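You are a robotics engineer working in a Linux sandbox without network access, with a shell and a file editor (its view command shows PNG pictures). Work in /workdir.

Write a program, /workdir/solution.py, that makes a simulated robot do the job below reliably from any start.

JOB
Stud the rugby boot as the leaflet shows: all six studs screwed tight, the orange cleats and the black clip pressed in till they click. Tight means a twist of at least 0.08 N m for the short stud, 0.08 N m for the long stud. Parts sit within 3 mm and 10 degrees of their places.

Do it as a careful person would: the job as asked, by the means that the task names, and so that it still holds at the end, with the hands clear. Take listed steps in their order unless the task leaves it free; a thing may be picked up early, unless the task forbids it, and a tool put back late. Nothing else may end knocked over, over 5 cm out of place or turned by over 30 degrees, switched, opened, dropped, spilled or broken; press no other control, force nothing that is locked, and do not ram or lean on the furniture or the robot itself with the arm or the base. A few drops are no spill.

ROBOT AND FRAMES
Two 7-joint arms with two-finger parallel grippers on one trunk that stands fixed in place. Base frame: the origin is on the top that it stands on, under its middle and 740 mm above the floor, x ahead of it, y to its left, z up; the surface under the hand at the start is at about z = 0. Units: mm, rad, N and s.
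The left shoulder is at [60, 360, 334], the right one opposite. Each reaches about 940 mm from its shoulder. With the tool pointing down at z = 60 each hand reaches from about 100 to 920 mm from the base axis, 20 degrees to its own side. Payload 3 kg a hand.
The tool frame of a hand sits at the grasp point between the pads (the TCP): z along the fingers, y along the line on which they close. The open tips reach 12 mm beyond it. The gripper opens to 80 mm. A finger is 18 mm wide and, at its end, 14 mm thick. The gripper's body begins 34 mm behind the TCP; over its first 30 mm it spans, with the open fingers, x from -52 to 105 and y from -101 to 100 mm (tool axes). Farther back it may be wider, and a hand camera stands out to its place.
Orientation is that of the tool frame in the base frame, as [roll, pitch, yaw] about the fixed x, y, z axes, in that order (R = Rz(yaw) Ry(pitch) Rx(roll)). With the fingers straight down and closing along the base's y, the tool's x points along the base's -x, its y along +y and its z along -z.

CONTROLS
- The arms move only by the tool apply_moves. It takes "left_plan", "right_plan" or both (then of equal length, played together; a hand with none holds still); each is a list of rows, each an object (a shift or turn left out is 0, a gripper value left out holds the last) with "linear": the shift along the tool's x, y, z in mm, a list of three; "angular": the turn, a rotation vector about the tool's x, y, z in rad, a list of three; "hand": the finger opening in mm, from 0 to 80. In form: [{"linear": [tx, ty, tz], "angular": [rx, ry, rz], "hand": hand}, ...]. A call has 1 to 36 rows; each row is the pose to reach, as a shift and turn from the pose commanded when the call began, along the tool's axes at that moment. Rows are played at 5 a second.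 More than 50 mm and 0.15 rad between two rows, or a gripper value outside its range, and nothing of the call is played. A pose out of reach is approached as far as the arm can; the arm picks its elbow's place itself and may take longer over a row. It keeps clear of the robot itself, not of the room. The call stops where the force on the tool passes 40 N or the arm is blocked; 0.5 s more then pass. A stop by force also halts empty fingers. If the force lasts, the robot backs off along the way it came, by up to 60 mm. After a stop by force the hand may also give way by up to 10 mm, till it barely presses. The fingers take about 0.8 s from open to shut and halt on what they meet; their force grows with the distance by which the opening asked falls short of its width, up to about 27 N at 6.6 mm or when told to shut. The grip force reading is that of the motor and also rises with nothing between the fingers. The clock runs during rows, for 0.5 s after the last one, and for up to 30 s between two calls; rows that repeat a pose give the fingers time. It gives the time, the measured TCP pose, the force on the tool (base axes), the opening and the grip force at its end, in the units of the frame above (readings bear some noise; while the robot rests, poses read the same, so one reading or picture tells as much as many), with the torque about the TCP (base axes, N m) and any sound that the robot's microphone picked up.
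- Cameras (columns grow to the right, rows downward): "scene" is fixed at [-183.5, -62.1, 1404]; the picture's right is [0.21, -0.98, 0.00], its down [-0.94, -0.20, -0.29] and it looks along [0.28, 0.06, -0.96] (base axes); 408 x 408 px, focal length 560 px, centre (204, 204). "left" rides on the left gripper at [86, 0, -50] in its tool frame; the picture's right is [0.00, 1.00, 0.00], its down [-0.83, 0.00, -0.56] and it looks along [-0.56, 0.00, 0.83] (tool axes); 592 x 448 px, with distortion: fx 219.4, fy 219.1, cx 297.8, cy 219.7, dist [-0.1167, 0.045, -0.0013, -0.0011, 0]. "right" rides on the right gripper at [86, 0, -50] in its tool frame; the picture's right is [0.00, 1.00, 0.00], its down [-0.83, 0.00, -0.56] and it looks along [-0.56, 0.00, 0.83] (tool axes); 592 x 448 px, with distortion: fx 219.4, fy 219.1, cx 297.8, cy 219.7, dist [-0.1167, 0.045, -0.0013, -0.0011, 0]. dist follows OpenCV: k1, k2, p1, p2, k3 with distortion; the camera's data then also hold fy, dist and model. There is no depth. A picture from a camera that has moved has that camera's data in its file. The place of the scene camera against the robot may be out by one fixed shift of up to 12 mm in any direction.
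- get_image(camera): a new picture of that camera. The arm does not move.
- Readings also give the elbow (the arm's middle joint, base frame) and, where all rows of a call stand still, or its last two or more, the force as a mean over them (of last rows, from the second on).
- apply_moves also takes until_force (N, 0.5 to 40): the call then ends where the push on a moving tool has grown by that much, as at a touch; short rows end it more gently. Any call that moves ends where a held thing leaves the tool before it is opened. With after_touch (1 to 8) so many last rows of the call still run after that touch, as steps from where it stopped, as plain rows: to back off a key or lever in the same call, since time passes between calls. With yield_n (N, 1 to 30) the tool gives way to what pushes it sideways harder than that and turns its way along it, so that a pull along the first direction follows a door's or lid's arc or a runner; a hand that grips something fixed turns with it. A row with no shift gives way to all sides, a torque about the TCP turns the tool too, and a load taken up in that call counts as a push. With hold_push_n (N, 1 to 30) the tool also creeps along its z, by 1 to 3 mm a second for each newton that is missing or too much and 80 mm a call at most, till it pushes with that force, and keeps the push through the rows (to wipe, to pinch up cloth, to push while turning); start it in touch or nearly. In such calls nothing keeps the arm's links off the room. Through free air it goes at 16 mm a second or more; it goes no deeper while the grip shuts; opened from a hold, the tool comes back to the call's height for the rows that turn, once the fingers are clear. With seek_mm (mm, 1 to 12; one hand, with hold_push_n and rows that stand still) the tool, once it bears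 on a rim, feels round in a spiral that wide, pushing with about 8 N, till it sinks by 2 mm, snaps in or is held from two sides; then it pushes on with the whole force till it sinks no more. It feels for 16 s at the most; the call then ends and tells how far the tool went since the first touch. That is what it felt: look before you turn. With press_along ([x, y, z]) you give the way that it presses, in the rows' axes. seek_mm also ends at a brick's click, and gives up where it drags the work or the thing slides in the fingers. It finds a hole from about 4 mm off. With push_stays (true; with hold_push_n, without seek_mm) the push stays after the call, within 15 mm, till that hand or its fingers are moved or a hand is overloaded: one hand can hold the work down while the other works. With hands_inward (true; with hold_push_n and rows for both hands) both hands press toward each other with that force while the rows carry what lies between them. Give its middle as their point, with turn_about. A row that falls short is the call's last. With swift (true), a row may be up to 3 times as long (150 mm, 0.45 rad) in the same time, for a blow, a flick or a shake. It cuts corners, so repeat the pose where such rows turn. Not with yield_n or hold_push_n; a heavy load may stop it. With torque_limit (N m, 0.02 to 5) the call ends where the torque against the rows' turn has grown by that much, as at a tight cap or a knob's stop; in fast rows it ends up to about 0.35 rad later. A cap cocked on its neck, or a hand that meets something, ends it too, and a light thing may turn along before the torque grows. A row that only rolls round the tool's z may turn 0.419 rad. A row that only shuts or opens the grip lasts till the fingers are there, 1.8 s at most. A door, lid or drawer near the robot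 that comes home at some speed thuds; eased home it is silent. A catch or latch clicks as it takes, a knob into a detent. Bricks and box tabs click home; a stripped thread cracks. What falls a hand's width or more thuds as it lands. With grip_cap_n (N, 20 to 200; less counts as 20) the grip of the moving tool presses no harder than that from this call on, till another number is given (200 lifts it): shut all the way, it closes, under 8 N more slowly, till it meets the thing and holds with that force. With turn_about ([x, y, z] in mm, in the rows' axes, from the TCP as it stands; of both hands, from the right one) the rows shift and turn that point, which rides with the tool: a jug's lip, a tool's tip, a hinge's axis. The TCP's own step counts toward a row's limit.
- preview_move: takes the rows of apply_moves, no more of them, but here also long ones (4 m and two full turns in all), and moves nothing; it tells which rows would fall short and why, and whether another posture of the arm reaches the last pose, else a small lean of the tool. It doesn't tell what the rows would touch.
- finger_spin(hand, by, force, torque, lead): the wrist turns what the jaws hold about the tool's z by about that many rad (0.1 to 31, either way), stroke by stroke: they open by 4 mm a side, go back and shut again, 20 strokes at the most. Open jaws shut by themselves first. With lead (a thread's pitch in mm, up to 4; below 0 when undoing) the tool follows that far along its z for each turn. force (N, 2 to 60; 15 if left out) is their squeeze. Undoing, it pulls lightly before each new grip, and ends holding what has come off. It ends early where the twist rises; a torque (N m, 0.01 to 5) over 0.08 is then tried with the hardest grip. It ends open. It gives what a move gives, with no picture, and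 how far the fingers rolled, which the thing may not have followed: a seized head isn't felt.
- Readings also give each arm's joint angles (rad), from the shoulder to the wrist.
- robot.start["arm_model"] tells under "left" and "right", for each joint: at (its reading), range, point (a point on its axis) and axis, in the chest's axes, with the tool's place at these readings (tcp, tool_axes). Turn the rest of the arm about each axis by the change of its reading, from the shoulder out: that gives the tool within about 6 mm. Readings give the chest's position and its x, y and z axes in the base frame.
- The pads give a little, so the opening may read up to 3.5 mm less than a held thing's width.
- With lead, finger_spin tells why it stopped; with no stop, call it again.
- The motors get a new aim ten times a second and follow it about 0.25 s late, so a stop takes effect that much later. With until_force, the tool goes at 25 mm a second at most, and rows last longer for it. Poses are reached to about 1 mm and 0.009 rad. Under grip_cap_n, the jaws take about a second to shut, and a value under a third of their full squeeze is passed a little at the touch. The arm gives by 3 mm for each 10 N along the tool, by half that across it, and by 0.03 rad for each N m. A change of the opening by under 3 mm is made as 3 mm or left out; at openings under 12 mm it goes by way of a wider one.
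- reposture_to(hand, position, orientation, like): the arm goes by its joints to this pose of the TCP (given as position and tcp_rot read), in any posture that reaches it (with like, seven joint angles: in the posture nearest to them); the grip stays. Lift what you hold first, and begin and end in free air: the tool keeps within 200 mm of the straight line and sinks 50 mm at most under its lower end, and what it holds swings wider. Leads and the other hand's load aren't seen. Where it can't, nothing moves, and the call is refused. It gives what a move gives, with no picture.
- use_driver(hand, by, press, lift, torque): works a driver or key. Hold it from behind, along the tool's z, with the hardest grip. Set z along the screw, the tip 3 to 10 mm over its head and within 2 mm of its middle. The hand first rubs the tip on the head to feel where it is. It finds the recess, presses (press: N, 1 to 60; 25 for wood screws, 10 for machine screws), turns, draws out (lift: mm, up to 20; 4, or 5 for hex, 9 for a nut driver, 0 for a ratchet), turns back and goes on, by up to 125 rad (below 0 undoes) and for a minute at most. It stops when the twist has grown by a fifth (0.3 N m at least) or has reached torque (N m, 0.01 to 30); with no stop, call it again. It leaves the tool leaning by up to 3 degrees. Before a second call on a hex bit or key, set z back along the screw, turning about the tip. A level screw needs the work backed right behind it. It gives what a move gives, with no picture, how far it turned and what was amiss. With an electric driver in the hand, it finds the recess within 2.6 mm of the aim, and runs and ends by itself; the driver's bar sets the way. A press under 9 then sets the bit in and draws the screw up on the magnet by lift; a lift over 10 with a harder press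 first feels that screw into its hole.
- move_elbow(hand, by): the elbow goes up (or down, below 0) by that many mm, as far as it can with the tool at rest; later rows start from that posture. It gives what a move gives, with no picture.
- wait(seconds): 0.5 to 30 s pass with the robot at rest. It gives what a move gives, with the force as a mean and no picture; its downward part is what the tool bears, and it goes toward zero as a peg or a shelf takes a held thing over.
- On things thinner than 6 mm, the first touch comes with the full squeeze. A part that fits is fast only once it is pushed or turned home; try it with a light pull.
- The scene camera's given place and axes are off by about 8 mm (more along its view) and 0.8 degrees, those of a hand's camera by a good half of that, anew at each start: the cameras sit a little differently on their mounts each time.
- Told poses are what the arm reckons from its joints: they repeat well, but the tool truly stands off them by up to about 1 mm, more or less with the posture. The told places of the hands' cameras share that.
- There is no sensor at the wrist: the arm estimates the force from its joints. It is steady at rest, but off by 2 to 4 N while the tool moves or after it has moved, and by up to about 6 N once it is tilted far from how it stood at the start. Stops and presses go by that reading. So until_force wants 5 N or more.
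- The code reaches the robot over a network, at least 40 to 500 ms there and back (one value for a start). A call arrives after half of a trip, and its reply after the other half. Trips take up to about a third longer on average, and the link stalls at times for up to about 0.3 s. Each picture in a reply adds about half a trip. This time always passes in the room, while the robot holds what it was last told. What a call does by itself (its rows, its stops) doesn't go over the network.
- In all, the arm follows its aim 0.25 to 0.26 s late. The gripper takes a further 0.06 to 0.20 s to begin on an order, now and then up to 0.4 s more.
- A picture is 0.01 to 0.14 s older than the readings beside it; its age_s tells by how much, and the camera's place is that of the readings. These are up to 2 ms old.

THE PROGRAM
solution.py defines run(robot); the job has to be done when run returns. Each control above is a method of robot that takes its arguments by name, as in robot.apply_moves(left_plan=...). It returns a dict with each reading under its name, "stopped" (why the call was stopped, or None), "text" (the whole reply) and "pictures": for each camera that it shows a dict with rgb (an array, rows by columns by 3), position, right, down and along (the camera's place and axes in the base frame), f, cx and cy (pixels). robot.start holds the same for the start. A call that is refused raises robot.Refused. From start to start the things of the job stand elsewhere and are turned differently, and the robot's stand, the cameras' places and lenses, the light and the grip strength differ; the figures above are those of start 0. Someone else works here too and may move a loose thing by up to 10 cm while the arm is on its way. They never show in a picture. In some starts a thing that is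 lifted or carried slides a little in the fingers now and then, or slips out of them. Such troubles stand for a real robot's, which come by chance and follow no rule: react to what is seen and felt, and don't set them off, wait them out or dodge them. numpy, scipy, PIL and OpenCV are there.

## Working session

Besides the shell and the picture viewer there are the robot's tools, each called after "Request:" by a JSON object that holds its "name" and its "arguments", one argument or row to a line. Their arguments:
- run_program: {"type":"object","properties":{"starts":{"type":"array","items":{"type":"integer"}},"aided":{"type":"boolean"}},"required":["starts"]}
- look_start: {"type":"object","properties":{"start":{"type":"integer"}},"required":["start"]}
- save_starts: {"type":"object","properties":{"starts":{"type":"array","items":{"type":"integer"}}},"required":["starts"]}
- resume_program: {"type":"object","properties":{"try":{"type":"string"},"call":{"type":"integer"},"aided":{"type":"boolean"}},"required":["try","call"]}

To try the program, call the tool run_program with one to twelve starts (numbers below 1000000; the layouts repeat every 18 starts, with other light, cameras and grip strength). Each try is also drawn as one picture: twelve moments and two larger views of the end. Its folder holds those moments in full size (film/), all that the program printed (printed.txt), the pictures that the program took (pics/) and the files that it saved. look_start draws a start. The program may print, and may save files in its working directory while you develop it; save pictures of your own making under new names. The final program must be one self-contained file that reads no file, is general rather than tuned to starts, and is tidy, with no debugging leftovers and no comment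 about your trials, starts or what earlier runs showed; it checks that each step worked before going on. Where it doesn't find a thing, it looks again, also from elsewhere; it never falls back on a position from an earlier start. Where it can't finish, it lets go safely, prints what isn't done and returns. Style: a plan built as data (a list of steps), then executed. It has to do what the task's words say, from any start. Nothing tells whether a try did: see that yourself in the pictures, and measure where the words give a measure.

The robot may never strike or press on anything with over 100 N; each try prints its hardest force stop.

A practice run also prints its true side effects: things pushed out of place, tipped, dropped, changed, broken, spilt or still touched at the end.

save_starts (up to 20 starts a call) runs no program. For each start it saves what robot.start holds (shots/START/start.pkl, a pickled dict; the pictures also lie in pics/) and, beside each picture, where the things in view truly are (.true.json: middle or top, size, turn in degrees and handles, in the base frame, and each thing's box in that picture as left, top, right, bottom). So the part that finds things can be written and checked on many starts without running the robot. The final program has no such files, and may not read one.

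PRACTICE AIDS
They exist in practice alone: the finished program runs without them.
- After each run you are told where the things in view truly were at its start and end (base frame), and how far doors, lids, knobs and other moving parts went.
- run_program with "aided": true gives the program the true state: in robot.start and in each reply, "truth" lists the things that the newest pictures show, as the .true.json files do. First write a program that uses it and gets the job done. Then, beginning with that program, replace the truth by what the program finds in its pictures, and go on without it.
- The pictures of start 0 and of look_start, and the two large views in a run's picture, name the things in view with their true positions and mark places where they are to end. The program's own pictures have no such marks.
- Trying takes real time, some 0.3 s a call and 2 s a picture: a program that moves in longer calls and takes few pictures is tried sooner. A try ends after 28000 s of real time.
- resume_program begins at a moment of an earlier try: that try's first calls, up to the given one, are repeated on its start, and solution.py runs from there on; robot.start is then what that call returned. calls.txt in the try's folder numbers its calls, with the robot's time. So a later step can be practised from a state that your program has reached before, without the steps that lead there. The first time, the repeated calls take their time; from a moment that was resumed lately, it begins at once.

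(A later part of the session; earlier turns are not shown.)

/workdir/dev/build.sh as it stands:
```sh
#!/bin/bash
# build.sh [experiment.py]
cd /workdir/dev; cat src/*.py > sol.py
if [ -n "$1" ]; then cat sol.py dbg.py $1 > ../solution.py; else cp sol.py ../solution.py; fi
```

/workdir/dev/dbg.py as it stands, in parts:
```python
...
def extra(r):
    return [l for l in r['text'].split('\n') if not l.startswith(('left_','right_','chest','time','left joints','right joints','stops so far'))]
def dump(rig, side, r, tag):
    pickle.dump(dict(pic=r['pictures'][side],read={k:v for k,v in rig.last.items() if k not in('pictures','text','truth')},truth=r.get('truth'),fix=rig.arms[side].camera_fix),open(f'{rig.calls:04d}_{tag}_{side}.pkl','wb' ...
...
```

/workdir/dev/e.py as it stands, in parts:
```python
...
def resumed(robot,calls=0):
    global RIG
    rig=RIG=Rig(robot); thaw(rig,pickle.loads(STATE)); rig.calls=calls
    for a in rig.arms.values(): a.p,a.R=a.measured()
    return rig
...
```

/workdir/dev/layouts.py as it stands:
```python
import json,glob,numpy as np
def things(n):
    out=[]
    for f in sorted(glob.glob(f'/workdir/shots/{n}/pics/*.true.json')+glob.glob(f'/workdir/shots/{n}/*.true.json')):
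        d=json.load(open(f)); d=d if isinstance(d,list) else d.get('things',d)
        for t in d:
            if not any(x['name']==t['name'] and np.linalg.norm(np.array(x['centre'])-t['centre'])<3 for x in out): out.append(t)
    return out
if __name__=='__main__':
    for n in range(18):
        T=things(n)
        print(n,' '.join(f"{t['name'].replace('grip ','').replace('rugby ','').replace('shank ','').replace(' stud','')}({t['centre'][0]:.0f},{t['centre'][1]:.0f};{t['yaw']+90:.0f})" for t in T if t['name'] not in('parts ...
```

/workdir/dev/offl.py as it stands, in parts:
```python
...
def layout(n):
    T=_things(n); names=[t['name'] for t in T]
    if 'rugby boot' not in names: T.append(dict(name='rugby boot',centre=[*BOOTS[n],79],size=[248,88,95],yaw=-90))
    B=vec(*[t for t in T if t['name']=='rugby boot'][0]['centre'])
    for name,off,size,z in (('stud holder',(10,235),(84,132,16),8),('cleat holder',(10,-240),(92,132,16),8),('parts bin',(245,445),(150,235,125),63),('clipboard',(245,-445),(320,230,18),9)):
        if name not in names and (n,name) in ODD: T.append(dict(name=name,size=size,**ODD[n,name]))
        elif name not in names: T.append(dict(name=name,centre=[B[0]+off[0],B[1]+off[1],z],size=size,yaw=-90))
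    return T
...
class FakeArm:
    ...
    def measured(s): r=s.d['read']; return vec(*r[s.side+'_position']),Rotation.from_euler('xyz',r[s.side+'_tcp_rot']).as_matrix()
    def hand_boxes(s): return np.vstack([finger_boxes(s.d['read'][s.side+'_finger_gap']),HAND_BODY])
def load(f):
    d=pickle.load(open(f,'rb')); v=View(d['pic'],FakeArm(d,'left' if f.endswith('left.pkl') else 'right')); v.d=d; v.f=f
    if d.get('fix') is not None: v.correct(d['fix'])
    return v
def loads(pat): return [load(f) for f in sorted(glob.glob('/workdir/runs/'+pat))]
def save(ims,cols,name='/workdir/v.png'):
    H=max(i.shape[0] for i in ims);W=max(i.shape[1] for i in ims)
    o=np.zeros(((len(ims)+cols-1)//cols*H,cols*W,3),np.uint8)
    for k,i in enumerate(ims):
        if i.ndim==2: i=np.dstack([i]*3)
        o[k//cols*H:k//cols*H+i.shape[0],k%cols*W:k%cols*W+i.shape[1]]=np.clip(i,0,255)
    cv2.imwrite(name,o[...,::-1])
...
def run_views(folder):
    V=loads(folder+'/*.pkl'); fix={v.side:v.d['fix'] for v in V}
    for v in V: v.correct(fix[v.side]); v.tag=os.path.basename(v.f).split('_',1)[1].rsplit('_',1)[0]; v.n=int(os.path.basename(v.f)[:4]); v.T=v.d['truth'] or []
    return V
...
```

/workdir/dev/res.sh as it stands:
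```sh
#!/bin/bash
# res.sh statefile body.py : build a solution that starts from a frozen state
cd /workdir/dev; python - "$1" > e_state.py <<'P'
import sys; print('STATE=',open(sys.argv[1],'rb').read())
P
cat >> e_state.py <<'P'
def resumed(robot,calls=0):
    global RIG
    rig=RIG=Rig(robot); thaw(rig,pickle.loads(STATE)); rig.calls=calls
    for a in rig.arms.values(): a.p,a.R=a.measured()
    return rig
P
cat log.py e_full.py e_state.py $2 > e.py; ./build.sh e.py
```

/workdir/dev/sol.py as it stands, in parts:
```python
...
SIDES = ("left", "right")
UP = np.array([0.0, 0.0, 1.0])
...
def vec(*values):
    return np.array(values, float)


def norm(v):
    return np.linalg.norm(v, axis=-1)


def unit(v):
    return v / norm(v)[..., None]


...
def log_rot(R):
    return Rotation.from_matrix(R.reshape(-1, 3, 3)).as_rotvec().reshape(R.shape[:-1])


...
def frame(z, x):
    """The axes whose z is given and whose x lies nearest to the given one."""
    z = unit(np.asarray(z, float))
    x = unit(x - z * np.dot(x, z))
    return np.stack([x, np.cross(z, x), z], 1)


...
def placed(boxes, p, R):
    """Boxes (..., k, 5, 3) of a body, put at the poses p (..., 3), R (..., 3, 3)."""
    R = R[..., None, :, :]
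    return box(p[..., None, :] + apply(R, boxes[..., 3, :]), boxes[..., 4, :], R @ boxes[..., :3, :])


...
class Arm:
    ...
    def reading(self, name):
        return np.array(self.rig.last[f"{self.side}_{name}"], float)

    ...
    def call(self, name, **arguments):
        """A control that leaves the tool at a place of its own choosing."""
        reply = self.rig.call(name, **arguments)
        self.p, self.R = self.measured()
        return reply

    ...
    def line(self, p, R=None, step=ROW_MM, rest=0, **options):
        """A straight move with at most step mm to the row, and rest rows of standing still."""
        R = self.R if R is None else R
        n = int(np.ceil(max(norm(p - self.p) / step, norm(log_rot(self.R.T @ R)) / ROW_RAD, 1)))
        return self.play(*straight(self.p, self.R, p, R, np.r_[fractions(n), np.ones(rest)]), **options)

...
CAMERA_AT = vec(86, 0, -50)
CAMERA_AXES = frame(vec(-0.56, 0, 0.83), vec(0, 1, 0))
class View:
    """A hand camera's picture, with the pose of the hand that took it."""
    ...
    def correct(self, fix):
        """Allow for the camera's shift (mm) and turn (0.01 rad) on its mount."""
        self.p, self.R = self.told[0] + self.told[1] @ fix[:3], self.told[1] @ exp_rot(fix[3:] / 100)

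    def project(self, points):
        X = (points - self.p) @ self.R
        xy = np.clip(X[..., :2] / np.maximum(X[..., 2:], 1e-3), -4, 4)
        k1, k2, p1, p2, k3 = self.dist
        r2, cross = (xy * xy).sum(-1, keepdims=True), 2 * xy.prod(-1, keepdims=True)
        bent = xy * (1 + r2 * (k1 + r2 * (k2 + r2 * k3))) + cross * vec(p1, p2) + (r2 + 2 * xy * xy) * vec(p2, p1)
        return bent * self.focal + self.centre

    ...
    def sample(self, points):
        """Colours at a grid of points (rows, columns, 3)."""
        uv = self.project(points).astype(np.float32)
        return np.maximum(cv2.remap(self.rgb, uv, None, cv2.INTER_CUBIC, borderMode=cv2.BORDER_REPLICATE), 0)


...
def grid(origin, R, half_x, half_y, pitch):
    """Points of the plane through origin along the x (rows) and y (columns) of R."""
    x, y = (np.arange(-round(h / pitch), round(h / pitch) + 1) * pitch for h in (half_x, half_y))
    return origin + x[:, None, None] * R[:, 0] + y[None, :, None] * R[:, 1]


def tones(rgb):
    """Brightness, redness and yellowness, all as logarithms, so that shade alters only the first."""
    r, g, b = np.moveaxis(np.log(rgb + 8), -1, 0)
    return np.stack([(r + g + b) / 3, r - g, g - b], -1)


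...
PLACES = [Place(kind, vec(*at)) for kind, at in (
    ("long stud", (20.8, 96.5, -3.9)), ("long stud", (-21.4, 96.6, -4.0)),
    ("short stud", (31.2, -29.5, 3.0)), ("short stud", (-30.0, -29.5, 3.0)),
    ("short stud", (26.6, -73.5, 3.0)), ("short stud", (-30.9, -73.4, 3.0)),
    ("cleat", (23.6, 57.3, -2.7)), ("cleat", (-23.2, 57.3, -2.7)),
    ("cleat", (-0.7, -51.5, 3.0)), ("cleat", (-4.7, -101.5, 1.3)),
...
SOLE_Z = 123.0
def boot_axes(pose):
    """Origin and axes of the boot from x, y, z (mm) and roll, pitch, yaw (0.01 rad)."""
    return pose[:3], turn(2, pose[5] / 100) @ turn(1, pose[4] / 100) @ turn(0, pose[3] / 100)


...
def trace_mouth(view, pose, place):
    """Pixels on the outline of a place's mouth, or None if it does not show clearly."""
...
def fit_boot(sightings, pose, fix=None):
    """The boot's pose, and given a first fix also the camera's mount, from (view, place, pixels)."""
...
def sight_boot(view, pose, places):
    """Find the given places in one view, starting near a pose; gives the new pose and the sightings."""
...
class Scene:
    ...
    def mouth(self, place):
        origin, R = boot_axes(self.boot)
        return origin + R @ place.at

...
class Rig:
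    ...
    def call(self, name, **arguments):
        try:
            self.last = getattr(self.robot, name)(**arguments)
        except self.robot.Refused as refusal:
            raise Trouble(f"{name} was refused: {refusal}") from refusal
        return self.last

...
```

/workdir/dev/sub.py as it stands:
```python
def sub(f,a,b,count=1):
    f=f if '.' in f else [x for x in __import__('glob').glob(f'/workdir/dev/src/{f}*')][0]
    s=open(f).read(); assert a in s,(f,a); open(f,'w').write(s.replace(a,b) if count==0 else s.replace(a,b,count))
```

```bash
cd /workdir/dev; cat src/40_view.py src/63_match.py
```

```text
# ---------------------------------------------------------------- pictures

CAMERA_AT = vec(86, 0, -50)
CAMERA_AXES = frame(vec(-0.56, 0, 0.83), vec(0, 1, 0))


class View:
    """A hand camera's picture, with the pose of the hand that took it."""

    def __init__(self, picture, arm):
        self.side, self.rgb = arm.side, picture["rgb"].astype(np.float32)
        self.fingers = placed(arm.hand_boxes()[:4], *arm.measured())
        self.focal, self.centre = vec(picture["f"], picture["fy"]), vec(picture["cx"], picture["cy"])
        self.dist = vec(*picture["dist"])
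        u, _, vt = np.linalg.svd(np.stack([picture["right"], picture["down"], picture["along"]], 1))
        self.told = vec(*picture["position"]), u @ vt
        self.correct(arm.camera_fix)

    def correct(self, fix):
        """Allow for the camera's shift (mm) and turn (0.01 rad) on its mount."""
        self.p, self.R = self.told[0] + self.told[1] @ fix[:3], self.told[1] @ exp_rot(fix[3:] / 100)

    def project(self, points):
        X = (points - self.p) @ self.R
        xy = np.clip(X[..., :2] / np.maximum(X[..., 2:], 1e-3), -4, 4)
        k1, k2, p1, p2, k3 = self.dist
        r2, cross = (xy * xy).sum(-1, keepdims=True), 2 * xy.prod(-1, keepdims=True)
        bent = xy * (1 + r2 * (k1 + r2 * (k2 + r2 * k3))) + cross * vec(p1, p2) + (r2 + 2 * xy * xy) * vec(p2, p1)
        return bent * self.focal + self.centre

    def shows(self, points):
        """Whether points lie in the picture, clear of the hand itself."""
        u, v = np.moveaxis(self.project(points), -1, 0)
        inside = (u > 3) & (u < self.rgb.shape[1] - 4) & (v > 3) & (v < 0.87 * self.rgb.shape[0])
        return inside & ~hidden(self.p, points, self.fingers, 3.0)

    def sample(self, points):
        """Colours at a grid of points (rows, columns, 3)."""
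        uv = self.project(points).astype(np.float32)
        return np.maximum(cv2.remap(self.rgb, uv, None, cv2.INTER_CUBIC, borderMode=cv2.BORDER_REPLICATE), 0)


def hidden(eye, points, boxes, grow=0.0):
    """Whether one of the boxes lies between the eye and each point."""
    blocked = np.zeros(points.shape[:-1], bool)
    for b in boxes:
        start, way = (eye - b[3]) @ b[:3], (points - eye) @ b[:3] + 1e-9
        middle, half = -start / way, (b[4] + grow) / np.abs(way)
        blocked |= np.maximum((middle - half).max(-1), 0) < np.minimum((middle + half).min(-1), 1)
    return blocked


def grid(origin, R, half_x, half_y, pitch):
    """Points of the plane through origin along the x (rows) and y (columns) of R."""
    x, y = (np.arange(-round(h / pitch), round(h / pitch) + 1) * pitch for h in (half_x, half_y))
    return origin + x[:, None, None] * R[:, 0] + y[None, :, None] * R[:, 1]


def tones(rgb):
    """Brightness, redness and yellowness, all as logarithms, so that shade alters only the first."""
    r, g, b = np.moveaxis(np.log(rgb + 8), -1, 0)
    return np.stack([(r + g + b) / 3, r - g, g - b], -1)


def stadium(half_length, radius, n=32):
    """Points and outward normals of a slot's outline along y (a circle if half_length is 0)."""
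    angle = (np.arange(n) + 0.5) * 2 * np.pi / n
    normals = np.stack([np.cos(angle), np.sin(angle), 0 * angle], 1)
    points = normals * radius + np.sign(normals) * vec(0, half_length, 0)
    sides = [(vec(s * radius, y, 0), vec(s, 0, 0)) for s in (1, -1)
             for y in np.linspace(-half_length, half_length, int(half_length * 1.5))]
    return np.array([*points, *(s[0] for s in sides)]), np.array([*normals, *(s[1] for s in sides)])


# ---------------------------------------------------------------- measuring a part

FINE = 0.4
RARE_REST = 0.96
COLOUR_WEIGHT = {"long stud": 2.0, "short stud": 1.0, "cleat": 3.0, "clip": 3.0}


@cache
def facets(kind):
    """For each convex piece of a part: its middle height, its triangles and their normals."""
    hulls = [ConvexHull(piece) for piece in (SHAPES[kind].foot, *SHAPES[kind].body)]
    return [(hull.points[:, 2].mean(), hull.points[hull.simplices], hull.equations[:, :3]) for hull in hulls]


def sketch(part, eye, half):
    """A part as it would show on the level grid through its middle: its normals, and how much of its own colour."""
    p, R = part.pose()
    n, centre, local_eye = round(half / FINE), part.middle(), (eye - p) @ R
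    image, sight = np.zeros((2 * n + 1, 2 * n + 1, 4), np.float32), unit(centre - eye)
    for z, triangles, normals in sorted(facets(part.kind), key=lambda piece: -abs(piece[0] - local_eye[2])):
        front = ((local_eye - triangles[:, 0]) * normals).sum(1) > 0
        rays, normals = p + triangles[front] @ R.T - eye, normals[front] @ R.T
        level = eye + rays * (centre[2] - eye[2]) / rays[..., 2:]
        pixels = np.round(16 * ((level - centre)[..., 1::-1] / FINE + n)).astype(np.int32)
        mirrors_the_room = np.clip(0.6 + 0.7 * (sight[2] - 2 * (normals @ sight) * normals[:, 2]), 0, 1)
        colours = np.where(part.kind == "short stud", mirrors_the_room, 1.0) * (z > 0 or "stud" not in part.kind)
        for triangle, normal, colour in zip(pixels, normals, colours):
            cv2.fillConvexPoly(image, triangle, (*normal, colour), shift=4)
    return image


def edge_field(image, floor=None):
    """The direction of the edges as doubled angles, about 1 long on a clear edge, however faint."""
    gx, gy = np.gradient(blurred(image, 0.5, FINE), FINE, axis=(0, 1))
    xx, yy, xy = (gx * gx).sum(-1), (gy * gy).sum(-1), (gx * gy).sum(-1)
    floor = floor or 4 * np.quantile(xx + yy, 0.4) + 1e-4
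    return np.dstack([xx - yy, 2 * xy]) / (blurred(xx + yy, 1.2, FINE) + floor)[..., None]


def evidence(view, scene, guess, half):
    """The edges and the part's colour round a guess, as a view shows them on the level grid."""
    points = grid(guess.middle(), np.eye(3), half, half, FINE)
    rgb, solids = view.sample(points), scene.solids()
    shown = view.shows(points) & ~hidden(view.p, points, solids)
    bare = shown & ~hidden(view.p, points + (points - view.p) * 0.3, solids)
    bare = bare if bare.mean() > 0.2 else np.ones_like(bare)
    counted = shown & bare if guess.kind in ("clip", "short stud") else shown
    colour = blurred(likeness(guess.kind, (rgb + 4) / (np.median(rgb[bare], 0) + 4)) * counted, 0.4, FINE)
    colour = np.clip(colour / max(np.sort(colour, None)[-400], 0.5), 0, 1)
    return np.dstack([edge_field(tones(rgb)) * shown[..., None], np.where(counted, colour, 0.5)]).astype(np.float32)


def agreement(part, eye, seen, half):
    """How well a part explains the evidence, for each shift along the table; about 1 for a perfect match."""
    image, weight = sketch(part, eye, half), COLOUR_WEIGHT[part.kind]
    edges, fill = edge_field(image * vec(1, 1, 1, 0.5), 0.05), blurred(image[..., 3], 0.6, FINE)
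    pattern = np.dstack([edges / norm(edges).sum() ** 0.5 / 30, weight * fill / 2000]).astype(np.float32)
    return cv2.matchTemplate(seen, pattern, cv2.TM_CCORR) - weight * (fill * fill).sum() / 4000


def match_part(views, scene, guess, reach, rests, yaws):
    """The pose near a guess in which a part best explains the views, its score and its lead over other poses."""
    half = 42 if guess.kind == "clip" else 26
    seen = [evidence(view, scene, guess, half + reach) for view in views]

    def tried(part):
        first, *others = (agreement(part, view.p, image, half) for view, image in zip(views, seen))
        score = (first + sum(ndimage.maximum_filter(other, 3) for other in others)) / len(views)
        i, j = np.unravel_index(score.argmax(), score.shape)
        return (score[i, j] * (1 if part.rest == SHAPES[part.kind].ready else RARE_REST),
                replace(part, xy=guess.xy + vec(i, j) * FINE - reach))

    def refined(part, steps):
        for step in steps:
            score, part = max((tried(replace(part, yaw=part.yaw + k * step)) for k in range(-2, 3)), key=lambda f: f[0])
        return score, part

    found = sorted((tried(replace(guess, rest=rest, yaw=yaw)) for rest in rests for yaw in yaws), key=lambda f: -f[0])
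    distinct = []
    for _, part in found:
        if len(distinct) < 4 and not any(alike(part, other) for _, other in distinct):
            distinct.append(refined(part, (0.06,)))
    (lead, best), *rivals = sorted(distinct, key=lambda f: -f[0])
    return *refined(best, (0.025,))[::-1], lead - max((score for score, _ in rivals), default=0)


def alike(a, b):
    """Whether two parts rest the same way, near enough."""
    period = 2 if a.rest in ("upright", "inverted") else 1
    return a.rest == b.rest and (abs(wrap(period * (a.yaw - b.yaw))) < 0.6 or period == 2 and "stud" in a.kind)
```

```bash
cd /workdir/dev; cat > t1.py <<'E'
exec(open('offl.py').read())
import re
def sym(v,p,R):
    # plane through the tool's y, facing the camera, through the stud
    c=p+R[:,2]*8; w=unit(np.cross(R[:,1],c-v.p)); A=np.stack([w,R[:,1],np.cross(w,R[:,1])],1)
    t=tones(v.sample(grid(c,A,7,28,0.2)))[...,0]; t=np.abs(ndimage.gaussian_filter(t,1.5,order=(0,1)))
    n=t.shape[1]//2; w=110
    sc=[(t[:,n+k-w:n+k+w+1]*t[:,n+k-w:n+k+w+1][:,::-1]).sum() for k in range(-20,21)]
    k=np.argmax(sc); a,b,c_=sc[k-1:k+2]; return (k-20+0.5*(a-c_)/(a-2*b+c_))*0.2
ims=[]
for s in (22,23,26,27,28,29,34,38):
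    F=sorted(glob.glob(f'/workdir/runs/023_start{s}/*.pkl')); log=open(f'/workdir/runs/023_start{s}/log.txt').read().split('\n')
    for k,f in enumerate(F):
        if 'catch' in f and 'look_at' in F[k-1]:
            v=load(f); p,R=FakeArm(v.d,v.side).measured(); n=int(os.path.basename(f)[:4])
            i=[j for j,l in enumerate(log) if l.startswith(f'{n-1} ')][0]
            pose=vec(*map(float,re.search(r'\[([^]]*)\]',[l for l in log[:i] if l.startswith('## boot')][-1])[1].split()))
            S=Scene(boot=pose); place=min(PLACES,key=lambda q:norm(S.mouth(q)-p)); m=S.mouth(place)
            v.fingers=v.fingers[:0]; uv=trace_mouth(v,pose,place)
            if uv is None: print(s,n,'no trace'); continue
            x=least_squares(lambda x:v.project(m+R[:,:2]@x)-uv[0],[0,0]).x
            print(s,n,v.side,place.kind,'aim-tcp',(R.T@(m-p))[:2],'seen-aim',x,'stud y %.2f'%sym(v,p,R),'=> miss y %.2f'%((R.T@(m-p))[1]+x[1]-sym(v,p,R)))
E
python t1.py
```

```text
22 609 no trace
22 768 left short stud aim-tcp [0.16 0.18] seen-aim [ 0.52 -0.14] stud y 0.28 => miss y -0.25
23 354 no trace
23 441 right short stud aim-tcp [0.12 0.14] seen-aim [ 4.49 -0.92] stud y -0.15 => miss y -0.63
26 385 no trace
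26 497 left short stud aim-tcp [ 0.73 -0.15] seen-aim [-0.32  0.12] stud y 0.25 => miss y -0.28
27 537 no trace
27 652 left short stud aim-tcp [-0.08 -0.11] seen-aim [0.44 0.12] stud y 0.98 => miss y -0.97
27 722 no trace
28 376 no trace
28 473 left short stud aim-tcp [-0.15  0.3 ] seen-aim [0.33 0.12] stud y -0.96 => miss y 1.37
29 512 no trace
29 620 left short stud aim-tcp [ 0.59 -0.31] seen-aim [ 2.13 -0.48] stud y -1.31 => miss y 0.52
34 434 no trace
34 525 left short stud aim-tcp [ 0.02 -0.25] seen-aim [0.06 0.16] stud y -1.26 => miss y 1.17
38 522 right long stud aim-tcp [ 0.3  -0.23] seen-aim [-0.88 -0.12] stud y -1.33 => miss y 0.98
38 607 left short stud aim-tcp [ 1.88 -0.36] seen-aim [ 1.3  -0.09] stud y 0.69 => miss y -1.14
```

```bash
cd /workdir/dev; cat > b1.py <<'E'
def run(robot):
    rig=resumed(robot,650); arm=rig.arms['left']; S=rig.scene
    arm.opening=0; arm.laden=True; S.boot=vec(310.07,2.57,122.87,0.07,0.01,1.3)
    arm.p=S.mouth(PLACES[4])+22.5*UP; R=arm.R
    def B():
        r=robot.get_image(camera='left'); t=[t for t in r['truth'] if t['name']=='rugby boot'][0]; rig.calls+=1; dump(rig,'left',r,'x')
        return t,f"({t['centre'][0]:.0f},{t['centre'][1]:.0f},y{t['yaw']+90:.0f},t{t['tilt']})"
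    def go(z):
        arm.line(np.r_[arm.p[:2],z],step=2,rest=2); t,s=B(); print(f" {arm.measured()[0]} F{arm.reading('contact_force')} {s}",extra(rig.last)); return t
    arm.line(arm.p); B()
    for z in (142.6,141.3,140.0,138.7,137.4,146,152): t=go(z)
    if t['tilt']>2:
        o,RB=boot_axes(S.boot); q=o+RB@vec(-28,-51.5,0)
        arm.line(np.r_[arm.p[:2],165]); arm.line(np.r_[q[:2],165]); arm.line(np.r_[q[:2],152])
        for z in (150,148,146,144,142,140,152): go(z)
E
./res.sh ../runs/023_start27/state_0556.state b1.py
```

```text
(no output)
```

Request:
{"name": "resume_program", "arguments": {
  "try": "023_start27",
  "call": 650,
  "aided": true
}}

```text
start 27: the program ran to its end; ended at 1074 s after 16 calls; force stops 0; side effects: bt short is still touched; picture: runs/026_start27/film.png
truly, at the start (base frame, mm): long stud middle [391.0, 340.0, 8.0], turned 118.0 degrees; long stud middle [223.0, 323.0, 8.0], turned 102.0 degrees; short stud middle [389.0, 7.0, 8.0], turned 5.0 degrees; short stud middle [183.0, 51.0, 8.0], turned 171.0 degrees; short stud middle [455.0, 259.0, 8.0], turned 33.0 degrees; short stud middle [222.0, 151.0, 8.0], turned 153.0 degrees; grip cleat middle [390.0, -50.0, 6.0], turned -164.0 degrees; grip cleat middle [441.0, -116.0, 6.0], turned 41.0 degrees; grip cleat middle [119.0, -217.0, 6.0], turned 96.0 degrees; grip cleat middle [194.0, -91.0, 6.0], turned -102.0 degrees; shank clip middle [179.0, -14.0, 8.0], turned -16.0 degrees; leaflet middle [573.0, 0.0, 133.0], turned -90.0 degrees; parts bin middle [551.0, 445.0, 63.0], turned -87.0 degrees; rugby boot middle [306.0, 0.0, 79.0], turned -90.0 degrees; stud holder middle [316.0, 235.0, 8.0], turned -90.0 degrees
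truly, at the end (base frame, mm): long stud middle [391.0, 340.0, 8.0], turned 118.0 degrees; short stud middle [389.0, 7.0, 8.0], turned 5.0 degrees; short stud middle [183.0, 51.0, 8.0], turned 171.0 degrees; short stud middle [337.0, -70.0, 146.0], turned -89.0 degrees; short stud middle [222.0, 151.0, 8.0], turned 153.0 degrees; grip cleat middle [356.0, -391.0, 6.0], turned 23.0 degrees; grip cleat middle [330.0, 60.0, 125.0], turned -88.0 degrees; grip cleat middle [296.0, -323.0, 6.0], turned 170.0 degrees; grip cleat middle [307.0, -100.0, 128.0], turned -87.0 degrees; shank clip middle [310.0, 14.0, 127.0], turned 92.0 degrees; rugby boot middle [307.0, 2.0, 79.0], turned -88.0 degrees; cleat holder middle [316.0, -240.0, 8.0], turned -90.0 degrees; leaflet middle [604.0, 1.0, 133.0], turned -90.0 degrees; stud holder middle [316.0, 235.0, 8.0], turned -90.0 degrees; clipboard middle [551.0, -445.0, 9.0], turned -176.0 degrees
 [337.6 -71.4 143. ] F[ 0.6 -1.8  0.2] (307,2,y2,t0) []
 [337.7 -71.4 143. ] F[ 0.1 -3.4  2.1] (307,2,y2,t0) []
 [338.  -71.5 142.8] F[-0.3 -2.5  6.6] (308,2,y2,t0) []
 [338.8 -71.6 142.5] F[ 0.  -2.1  8.7] (308,2,y2,t1) []
 [339.1 -71.7 142.3] F[ 1.5 -1.3 11.2] (308,2,y2,t1) []
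 [337.8 -71.2 146.3] F[-0.3 -1.  -0.5] (307,2,y2,t0) []
 [337.8 -71.3 151.9] F[-0.1 -1.3 -2. ] (307,2,y2,t0) []
```

```bash
cd /workdir/dev; cat > t1.py <<'E'
exec(open('offl.py').read())
ims=[]
for s,side in ((22,'left'),(27,'left'),(34,'right'),(38,'right')):
    V=[v for v in run_views(f'023_start{s}') if v.side==side and v.n<68]
    v=V[-1]; p,R=FakeArm(v.d,v.side).measured()
    for rgb in (np.median([v.rgb for v in V],0),v.rgb):
        im=np.ascontiguousarray(cv2.resize(rgb.astype(np.float32),None,fx=5,fy=5,interpolation=cv2.INTER_CUBIC).clip(0,255).astype(np.uint8))
        for sg in(1,-1):
            for q in ((9,40,12),(-9,40,12),(9,40,-6),(9,50,12)):
                uv=(v.project(p+R@(vec(*q)*vec(1,sg,1)))+.5)*5; cv2.circle(im,tuple(uv.astype(int)),2,(255,0,0),-1)
        c=((v.project(p)+.5)*5).astype(int); ims.append(im[c[1]-170:c[1]+130,c[0]-700:c[0]+700])
save([ims[0],ims[1],ims[2],ims[4],ims[6]],1)
E
python t1.py
```

```text
(no output)
```

View /workdir/v.png

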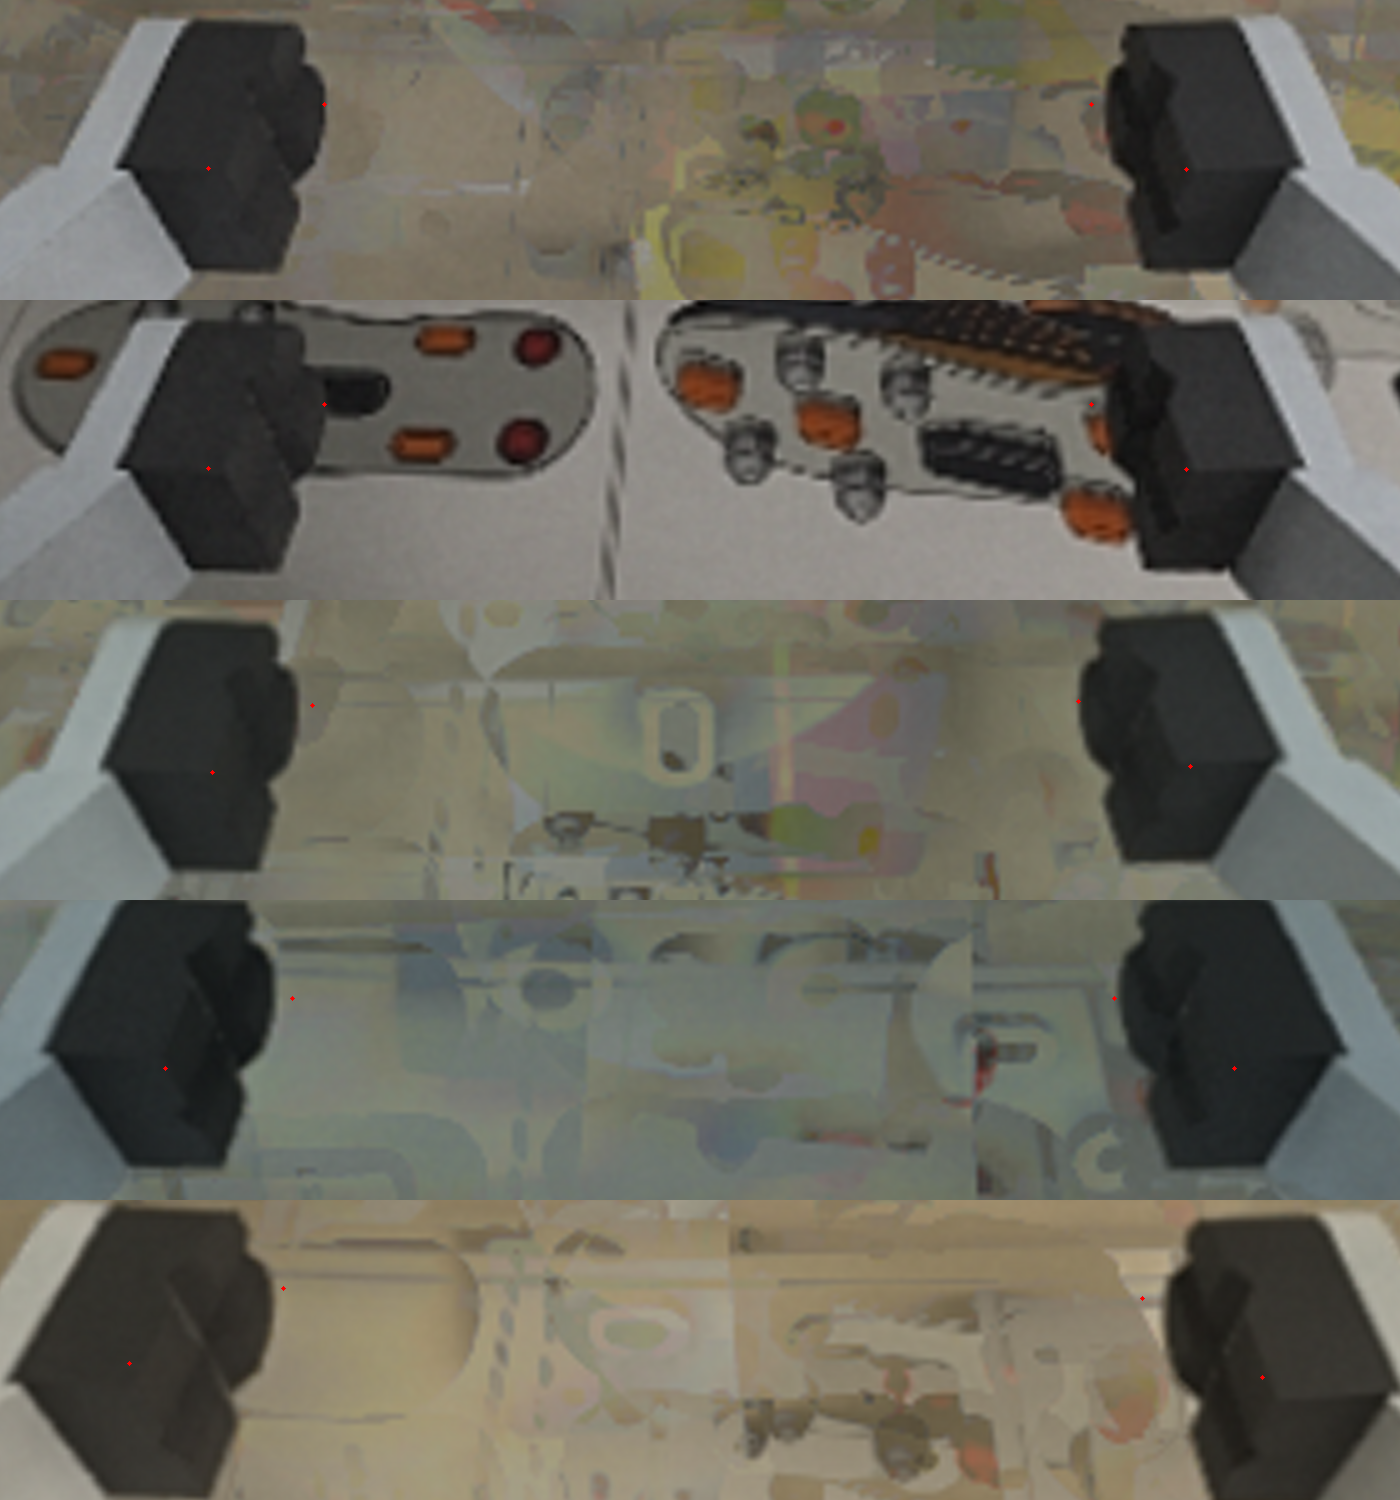

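```bash
cd /workdir/dev; cat > t1.py <<'E'
exec(open('offl.py').read())
A=frame(-CAMERA_AT,vec(0,1,0))[:,[1,0,2]]*vec(1,1,-1); print(A)
ims=[]
for s in (21,22,23,24,26,27,28,29,34,38):
  VV=run_views(f'023_start{s}')
  for side in SIDES:
    V=[v for v in VV if v.side==side and v.n<68]
    v=V[-1]; p,R=FakeArm(v.d,v.side).measured(); v.rgb=np.median([v.rgb for v in V],0).astype(np.float32)
    for sg in (1,-1):
        g=grid(p+R[:,1]*sg*47,R@A*vec(1,sg,1),18,18,0.1); t=tones(v.sample(g))[...,0]; t=(t-np.quantile(t,.1))/(np.quantile(t,.7)-np.quantile(t,.1)); ims.append(np.clip(t,0,1).astype(np.float32))
ims=np.array(ims); m=ims.mean(0)
for it in range(3):
    sh=[]
    for t in ims:
        r=cv2.matchTemplate(t,m[35:-35,35:-35],cv2.TM_CCOEFF_NORMED); sh.append(np.array(np.unravel_index(r.argmax(),r.shape))-35)
    sh=np.array(sh,float); sh-=sh.mean(0); m=np.mean([ndimage.shift(t,-d,mode='nearest') for t,d in zip(ims,sh)],0)
print(sh.reshape(-1,4)/10)
im=np.ascontiguousarray(np.dstack([cv2.resize(m,None,fx=3,fy=3)*255]*3).clip(0,255).astype(np.uint8))
for k in range(-15,16,5):
    c=int((k*10+180.5)*3); cv2.line(im,(c,0),(c,1083),(255,0,0),1); cv2.line(im,(0,c),(1083,c),(255,0,0),1)
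cs,_=cv2.findContours((m<0.5).astype(np.uint8),cv2.RETR_EXTERNAL,cv2.CHAIN_APPROX_NONE); c=max(cs,key=len); P=cv2.approxPolyDP(c,4,True)[:,0]
print([(round((j-180)/10,1),round((i-180)/10+47,1)) for i,j in P])
cv2.polylines(im,[((P+.5)*3).astype(np.int32)],True,(0,255,0),1); save([im],1)
E
python t1.py
```

```text
[[-0.5   0.    0.86]
 [ 0.    1.    0.  ]
 [-0.86  0.   -0.5 ]]
[[-0.31  1.3  -0.01 -1.5 ]
 [-0.41  1.1  -0.11 -1.7 ]
 [ 0.79  0.4   0.69 -1.4 ]
 [ 0.19  0.4  -0.01 -1.6 ]
 [ 0.59 -1.2   0.19  0.6 ]
 [ 0.59 -0.3   0.69  0.5 ]
 [-0.71  1.6  -0.41 -1.6 ]
 [-0.71  1.3  -0.71 -0.7 ]
 [ 0.09 -1.    0.09  1.3 ]
 [ 0.69 -1.1   0.89  1.5 ]
 [ 0.29 -1.1   0.49  0.3 ]
 [ 0.69 -1.2   0.59  1.1 ]
 [-0.61  0.   -0.71  0.  ]
 [-0.71 -0.3  -0.81 -0.1 ]
 [-0.61  0.1  -0.91 -0.2 ]
 [-0.51  1.   -0.31  0.2 ]
 [-0.11  0.3  -0.21  0.9 ]
 [-0.31 -0.3  -0.21  0.8 ]
 [-0.71 -0.5  -1.11  0.6 ]
 [ 1.79  1.    1.79 -0.5 ]]
[(np.float64(-13.0), np.float64(50.3)), (np.float64(-13.0), np.float64(39.9)), (np.float64(-11.4), np.float64(38.7)), (np.float64(-9.8), np.float64(38.8)), (np.float64(-8.2), np.float64(36.9)), (np.float64(-5.6), np.float64(36.1)), (np.float64(-0.5), np.float64(36.5)), (np.float64(1.3), np.float64(38.2)), (np.float64(3.6), np.float64(37.3)), (np.float64(8.3), np.float64(38.5)), (np.float64(8.5), np.float64(46.4)), (np.float64(0.0), np.float64(54.9)), (np.float64(-11.5), np.float64(51.3))]
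```

View /workdir/v.png

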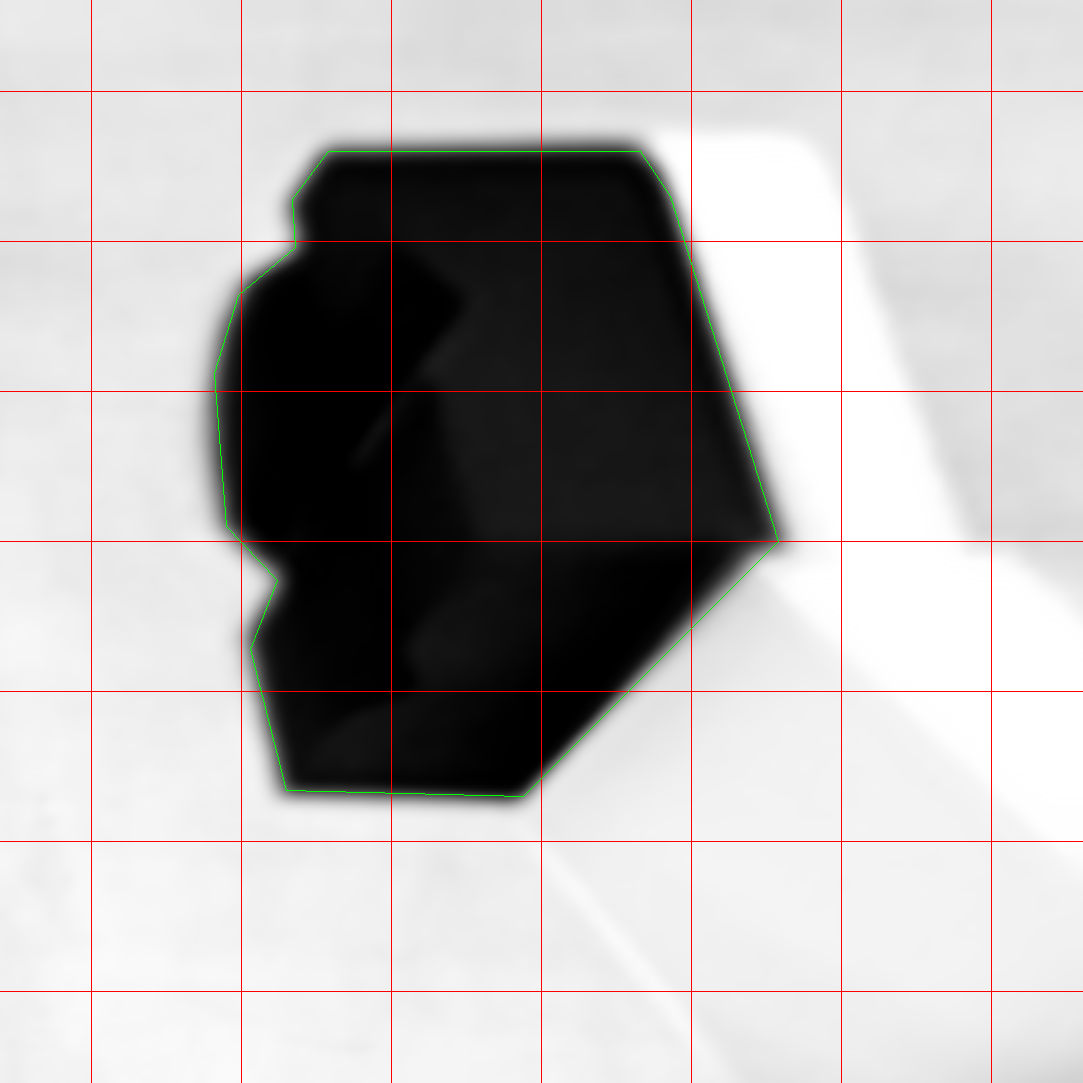

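```bash
cd /workdir/dev; cat > t2.py <<'E'
exec(open('offl.py').read())
for s in (27,29):
  for v in run_views(f'023_start{s}'):
    if v.side=='left' and (v.n<68 or 'catch' in v.tag and v.n<665):
        p,R=FakeArm(v.d,v.side).measured()
        print(s,v.n,v.tag[:9],R.T@(v.told[0]-p),100*log_rot(CAMERA_AXES.T@R.T@v.told[1]),v.project(p),v.centre,v.d['fix'])
E
python t2.py
```

```text
27 7 sweep [ 85.69  -0.9  -50.41] [-0.37 -0.12 -0.18] [304.79 322.54] [297.8 219.7] [0. 0. 0. 0. 0. 0.]
27 11 sweep [ 85.46  -0.85 -50.55] [-0.34 -0.26 -0.26] [304.89 322.03] [297.8 219.7] [0. 0. 0. 0. 0. 0.]
27 15 sweep [ 85.38  -0.92 -50.25] [-0.38 -0.11 -0.25] [304.75 322.47] [297.8 219.7] [0. 0. 0. 0. 0. 0.]
27 53 find_boot [ 85.53  -0.73 -49.85] [-0.38 -0.27 -0.26] [304.67 323.45] [297.8 219.7] [0. 0. 0. 0. 0. 0.]
27 57 find_boot [ 85.39   0.64 -50.26] [-0.49  0.   -0.16] [301.14 322.23] [297.8 219.7] [0. 0. 0. 0. 0. 0.]
27 61 find_boot [ 86.6    0.87 -49.94] [-0.28  0.19 -0.16] [300.23 324.79] [297.8 219.7] [0. 0. 0. 0. 0. 0.]
27 66 find_boot [ 85.71  -0.78 -50.18] [-0.3  -0.27 -0.27] [304.74 323.18] [297.8 219.7] [0. 0. 0. 0. 0. 0.]
27 537 catch_thr [ 85.46   0.62 -49.92] [-0.62  0.09 -0.07] [301.1  322.69] [297.8 219.7] [-1.7  -3.91 -5.92 -0.18 -0.19  0.74]
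27 542 catch_thr [ 86.41   0.82 -50.02] [-0.51  0.29  0.04] [300.35 323.87] [297.8 219.7] [-1.7  -3.91 -5.92 -0.18 -0.19  0.74]
27 545 catch_thr [ 86.47   0.81 -49.95] [-0.52  0.21 -0.  ] [300.49 324.06] [297.8 219.7] [-1.7  -3.91 -5.92 -0.18 -0.19  0.74]
27 652 catch_thr [ 85.5    0.59 -49.9 ] [-0.61  0.01 -0.18] [301.2  322.81] [297.8 219.7] [-1.7  -3.91 -5.92 -0.18 -0.19  0.74]
27 660 catch_thr [ 86.47   0.98 -49.83] [-0.47  0.33 -0.03] [299.84 324.42] [297.8 219.7] [-1.7  -3.91 -5.92 -0.18 -0.19  0.74]
27 663 catch_thr [ 86.52   0.94 -50.13] [-0.51  0.34 -0.11] [299.82 323.8 ] [297.8 219.7] [-1.7  -3.91 -5.92 -0.18 -0.19  0.74]
29 7 sweep [ 87.28   0.8  -49.83] [-0.31 -0.1  -0.05] [301.81 319.2 ] [297.8 219.7] [0. 0. 0. 0. 0. 0.]
29 11 sweep [ 86.67   0.67 -49.53] [-0.3  -0.1  -0.02] [302.15 319.08] [297.8 219.7] [0. 0. 0. 0. 0. 0.]
29 15 sweep [ 87.26   0.34 -49.36] [-0.31 -0.23 -0.02] [303.15 320.12] [297.8 219.7] [0. 0. 0. 0. 0. 0.]
29 53 find_boot [ 87.09   0.74 -49.38] [-0.34 -0.02  0.01] [301.85 319.81] [297.8 219.7] [0. 0. 0. 0. 0. 0.]
29 58 find_boot [ 86.92  -1.36 -49.44] [-0.63 -0.06 -0.07] [306.64 318.76] [297.8 219.7] [0. 0. 0. 0. 0. 0.]
29 62 find_boot [ 85.02  -0.59 -50.2 ] [-0.37  0.1   0.05] [304.69 315.48] [297.8 219.7] [0. 0. 0. 0. 0. 0.]
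29 67 find_boot [ 86.95   0.37 -49.49] [-0.33 -0.09 -0.08] [302.75 319.43] [297.8 219.7] [0. 0. 0. 0. 0. 0.]
29 620 catch_thr [ 86.99  -1.44 -49.95] [-0.52 -0.05 -0.07] [306.76 318.03] [297.8 219.7] [-2.2  -0.03 -4.04 -0.26 -0.11  0.51]
29 624 catch_thr [ 85.14  -1.16 -49.76] [-0.39  0.21  0.12] [305.87 316.47] [297.8 219.7] [-2.2  -0.03 -4.04 -0.26 -0.11  0.51]
29 627 catch_thr [ 85.38  -1.   -49.76] [-0.42  0.09  0.08] [305.69 316.69] [297.8 219.7] [-2.2  -0.03 -4.04 -0.26 -0.11  0.51]
```

```bash
cd /workdir/dev; python - <<'E'
from sub import sub
sub('40','''        u, _, vt = np.linalg.svd(np.stack([picture["right"], picture["down"], picture["along"]], 1))
        self.told = vec(*picture["position"]), u @ vt
''','''        self.told = p + R @ CAMERA_AT, R @ CAMERA_AXES
''')
sub('40','''        self.side, self.rgb = arm.side, picture["rgb"].astype(np.float32)
        self.fingers = placed(arm.hand_boxes()[:4], *arm.measured())
''','''        p, R = arm.measured()
        self.side, self.rgb = arm.side, picture["rgb"].astype(np.float32)
        self.fingers = placed(arm.hand_boxes()[:4], p, R)
''')
sub('70','''View(self.robot.get_image(camera=arm.side)["pictures"][arm.side], arm)''','''View(self.call("get_image", camera=arm.side)["pictures"][arm.side], arm)''')
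E
./build.sh; cat > t1.py <<'E'
exec(open('offl.py').read())
A=frame(-CAMERA_AT,vec(0,1,0))[:,[1,0,2]]*vec(1,1,-1)
ims=[]; FIX={}
for s in (21,22,23,24,26,27,28,29,34,38):
  VV=[v for v in loads(f'023_start{s}/00[0-6]*.pkl')]
  B=[t for t in layout(s%18) if 'boot' in t['name']][0]['centre']; pose=vec(B[0],B[1],SOLE_Z,0,0,0); o=''
  for side in SIDES[::-1]:
    V=[v for v in VV if v.side==side and ('sweep' in v.f or 'find_boot' in v.f)]; C=[v for v in V if 'find_boot' in v.f]
    for v in C: v.correct(np.zeros(6))
    sg=sum((sight_boot(v,pose,PLACES)[1] for v in C),[]); pose,fix,seen=fit_boot(sg,pose,np.zeros(6)); FIX[s,side]=fix
    o_,R=boot_axes(pose); e=np.concatenate([v.project(o_+R@pl.at)-uv.mean(0) for v,pl,uv in seen])
    o+=f' {side[0]} {(pose-[B[0],B[1],0,0,0,0])} n{len(seen)} rms{e.std():.2f} old{V[-1].d["fix"][:3] if side=="right" else ""} new{fix[:3]}'
    v=C[-1]; p,R=FakeArm(v.d,v.side).measured(); v.rgb=np.median([v.rgb for v in V],0).astype(np.float32)
    for sg in (1,-1):
        g=grid(p+R[:,1]*sg*47,R@A*vec(1,sg,1),18,18,0.1); t=tones(v.sample(g))[...,0]; t=(t-np.quantile(t,.1))/(np.quantile(t,.7)-np.quantile(t,.1)); ims.append(np.clip(t,0,1).astype(np.float32))
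  print(s,o)
pickle.dump(FIX,open('fix023.pkl','wb'))
ims=np.array(ims); m=ims.mean(0)
for it in range(3):
    sh=[]
    for t in ims:
        r=cv2.matchTemplate(t,m[35:-35,35:-35],cv2.TM_CCOEFF_NORMED); sh.append(np.array(np.unravel_index(r.argmax(),r.shape))-35)
    sh=np.array(sh,float); sh-=sh.mean(0); m=np.mean([ndimage.shift(t,-d,mode='nearest') for t,d in zip(ims,sh)],0)
S=sh.reshape(-1,4)/10; E=np.c_[(S[:,0]+S[:,2])/2,(S[:,1]-S[:,3])/2,(S[:,1]+S[:,3])/2/47*100]; print(E.T,E.std(0))
cs,_=cv2.findContours((m<0.5).astype(np.uint8),cv2.RETR_EXTERNAL,cv2.CHAIN_APPROX_NONE); c=max(cs,key=len); P=cv2.approxPolyDP(c,6,True)[:,0]
print([(float(round((j-180)/10,1)),float(round((i-180)/10+47,1))) for i,j in P])
E
python t1.py
```

```text
21  r [  0.43  -0.11 122.98   0.37   0.21   0.2 ] n43 rms0.32 old[0. 0. 0.] new[ 0.87 -1.69 -2.58] l [  1.03   0.47 123.22   0.1    0.09   0.52] n42 rms0.26 old new[-0.77 -1.78  2.33]
22  r [  0.74   0.09 122.98   0.18   0.03  -0.16] n42 rms0.31 old[0. 0. 0.] new[  0.31   2.55 -10.55] l [ -0.02   0.11 123.16   0.31   0.18   0.35] n42 rms0.29 old new[ 2.78 -3.4  -6.61]
23  r [  0.85   0.14 123.98   0.33  -0.25   0.64] n43 rms0.31 old[0. 0. 0.] new[-0.57  1.19  0.42] l [  0.06  -0.   123.04   0.17   0.02   0.38] n42 rms0.26 old new[-0.8   0.87 -5.8 ]
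24  r [  0.48   0.1  123.28   0.09   0.44  -0.06] n41 rms0.37 old[0. 0. 0.] new[-5.14  3.07 11.3 ] l [  0.24  -0.2  122.92   0.05   0.08  -0.49] n42 rms0.28 old new[2.52 4.67 4.41]
26  r [ -0.05   0.27 123.65   0.09   0.42   0.2 ] n41 rms0.28 old[0. 0. 0.] new[-0.87  5.5   7.95] l [  0.67   0.21 122.99   0.17   0.28   0.32] n42 rms0.32 old new[-0.96 -0.51 -2.08]
27  r [  0.48   0.16 123.46   0.03   0.35   0.19] n43 rms0.27 old[0. 0. 0.] new[-1.02  1.78  3.42] l [  0.7    0.35 122.92  -0.     0.54   0.53] n42 rms0.29 old new[-1.63 -3.78 -5.83]
28  r [  1.44   0.16 123.39  -0.09   0.62  -0.27] n43 rms0.33 old[0. 0. 0.] new[ 0.94 -1.05  0.42] l [  0.64   0.02 123.87   0.08   0.15   0.11] n41 rms0.30 old new[2.43 0.26 3.17]
29  r [  0.23   0.02 123.98  -0.01   0.12   0.69] n42 rms0.15 old[0. 0. 0.] new[-0.81  0.3   1.69] l [  0.6    0.58 124.03   0.04   0.01   0.5 ] n42 rms0.27 old new[-2.84  0.42 -5.  ]
34  r [  0.55   0.35 122.85   0.23  -0.05   0.4 ] n43 rms0.27 old[0. 0. 0.] new[1.51 0.84 2.68] l [  0.46   0.28 123.16   0.29  -0.51   0.33] n42 rms0.34 old new[ 1.03  2.13 -1.87]
38  r [ -0.2    0.02 123.75   0.15   0.13   0.39] n41 rms0.32 old[0. 0. 0.] new[3.92 0.02 6.91] l [  1.33   0.32 122.92   0.08   0.13   1.24] n31 rms0.25 old new[-0.33  0.86  0.26]
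[[-0.16 -0.21 -0.36  0.09  0.24 -0.01 -0.11 -0.36  0.59 -0.41  0.09 -0.21 -0.16  0.19  0.49  0.74 -0.36 -0.06  0.54 -0.61]
 [-0.15  0.15  0.4   0.3   0.35  0.25  0.   -0.45  0.1   0.25  0.1   0.4  -0.35  0.15  0.5   0.15  0.3   0.15  0.05  0.65]
 [ 0.33 -0.52 -0.63 -0.2   0.76 -0.31  0.01 -0.31  0.65 -0.1   0.22 -0.41 -0.31  0.12  0.86  0.33 -0.41 -0.1   0.76 -0.73]] [0.36 0.26 0.47]
[(-12.9, 50.0), (-12.8, 39.8), (-9.5, 38.6), (-8.4, 37.0), (-2.8, 35.9), (-0.3, 36.4), (1.3, 38.0), (3.9, 37.2), (8.5, 38.5), (8.7, 46.1), (0.1, 54.7)]
```

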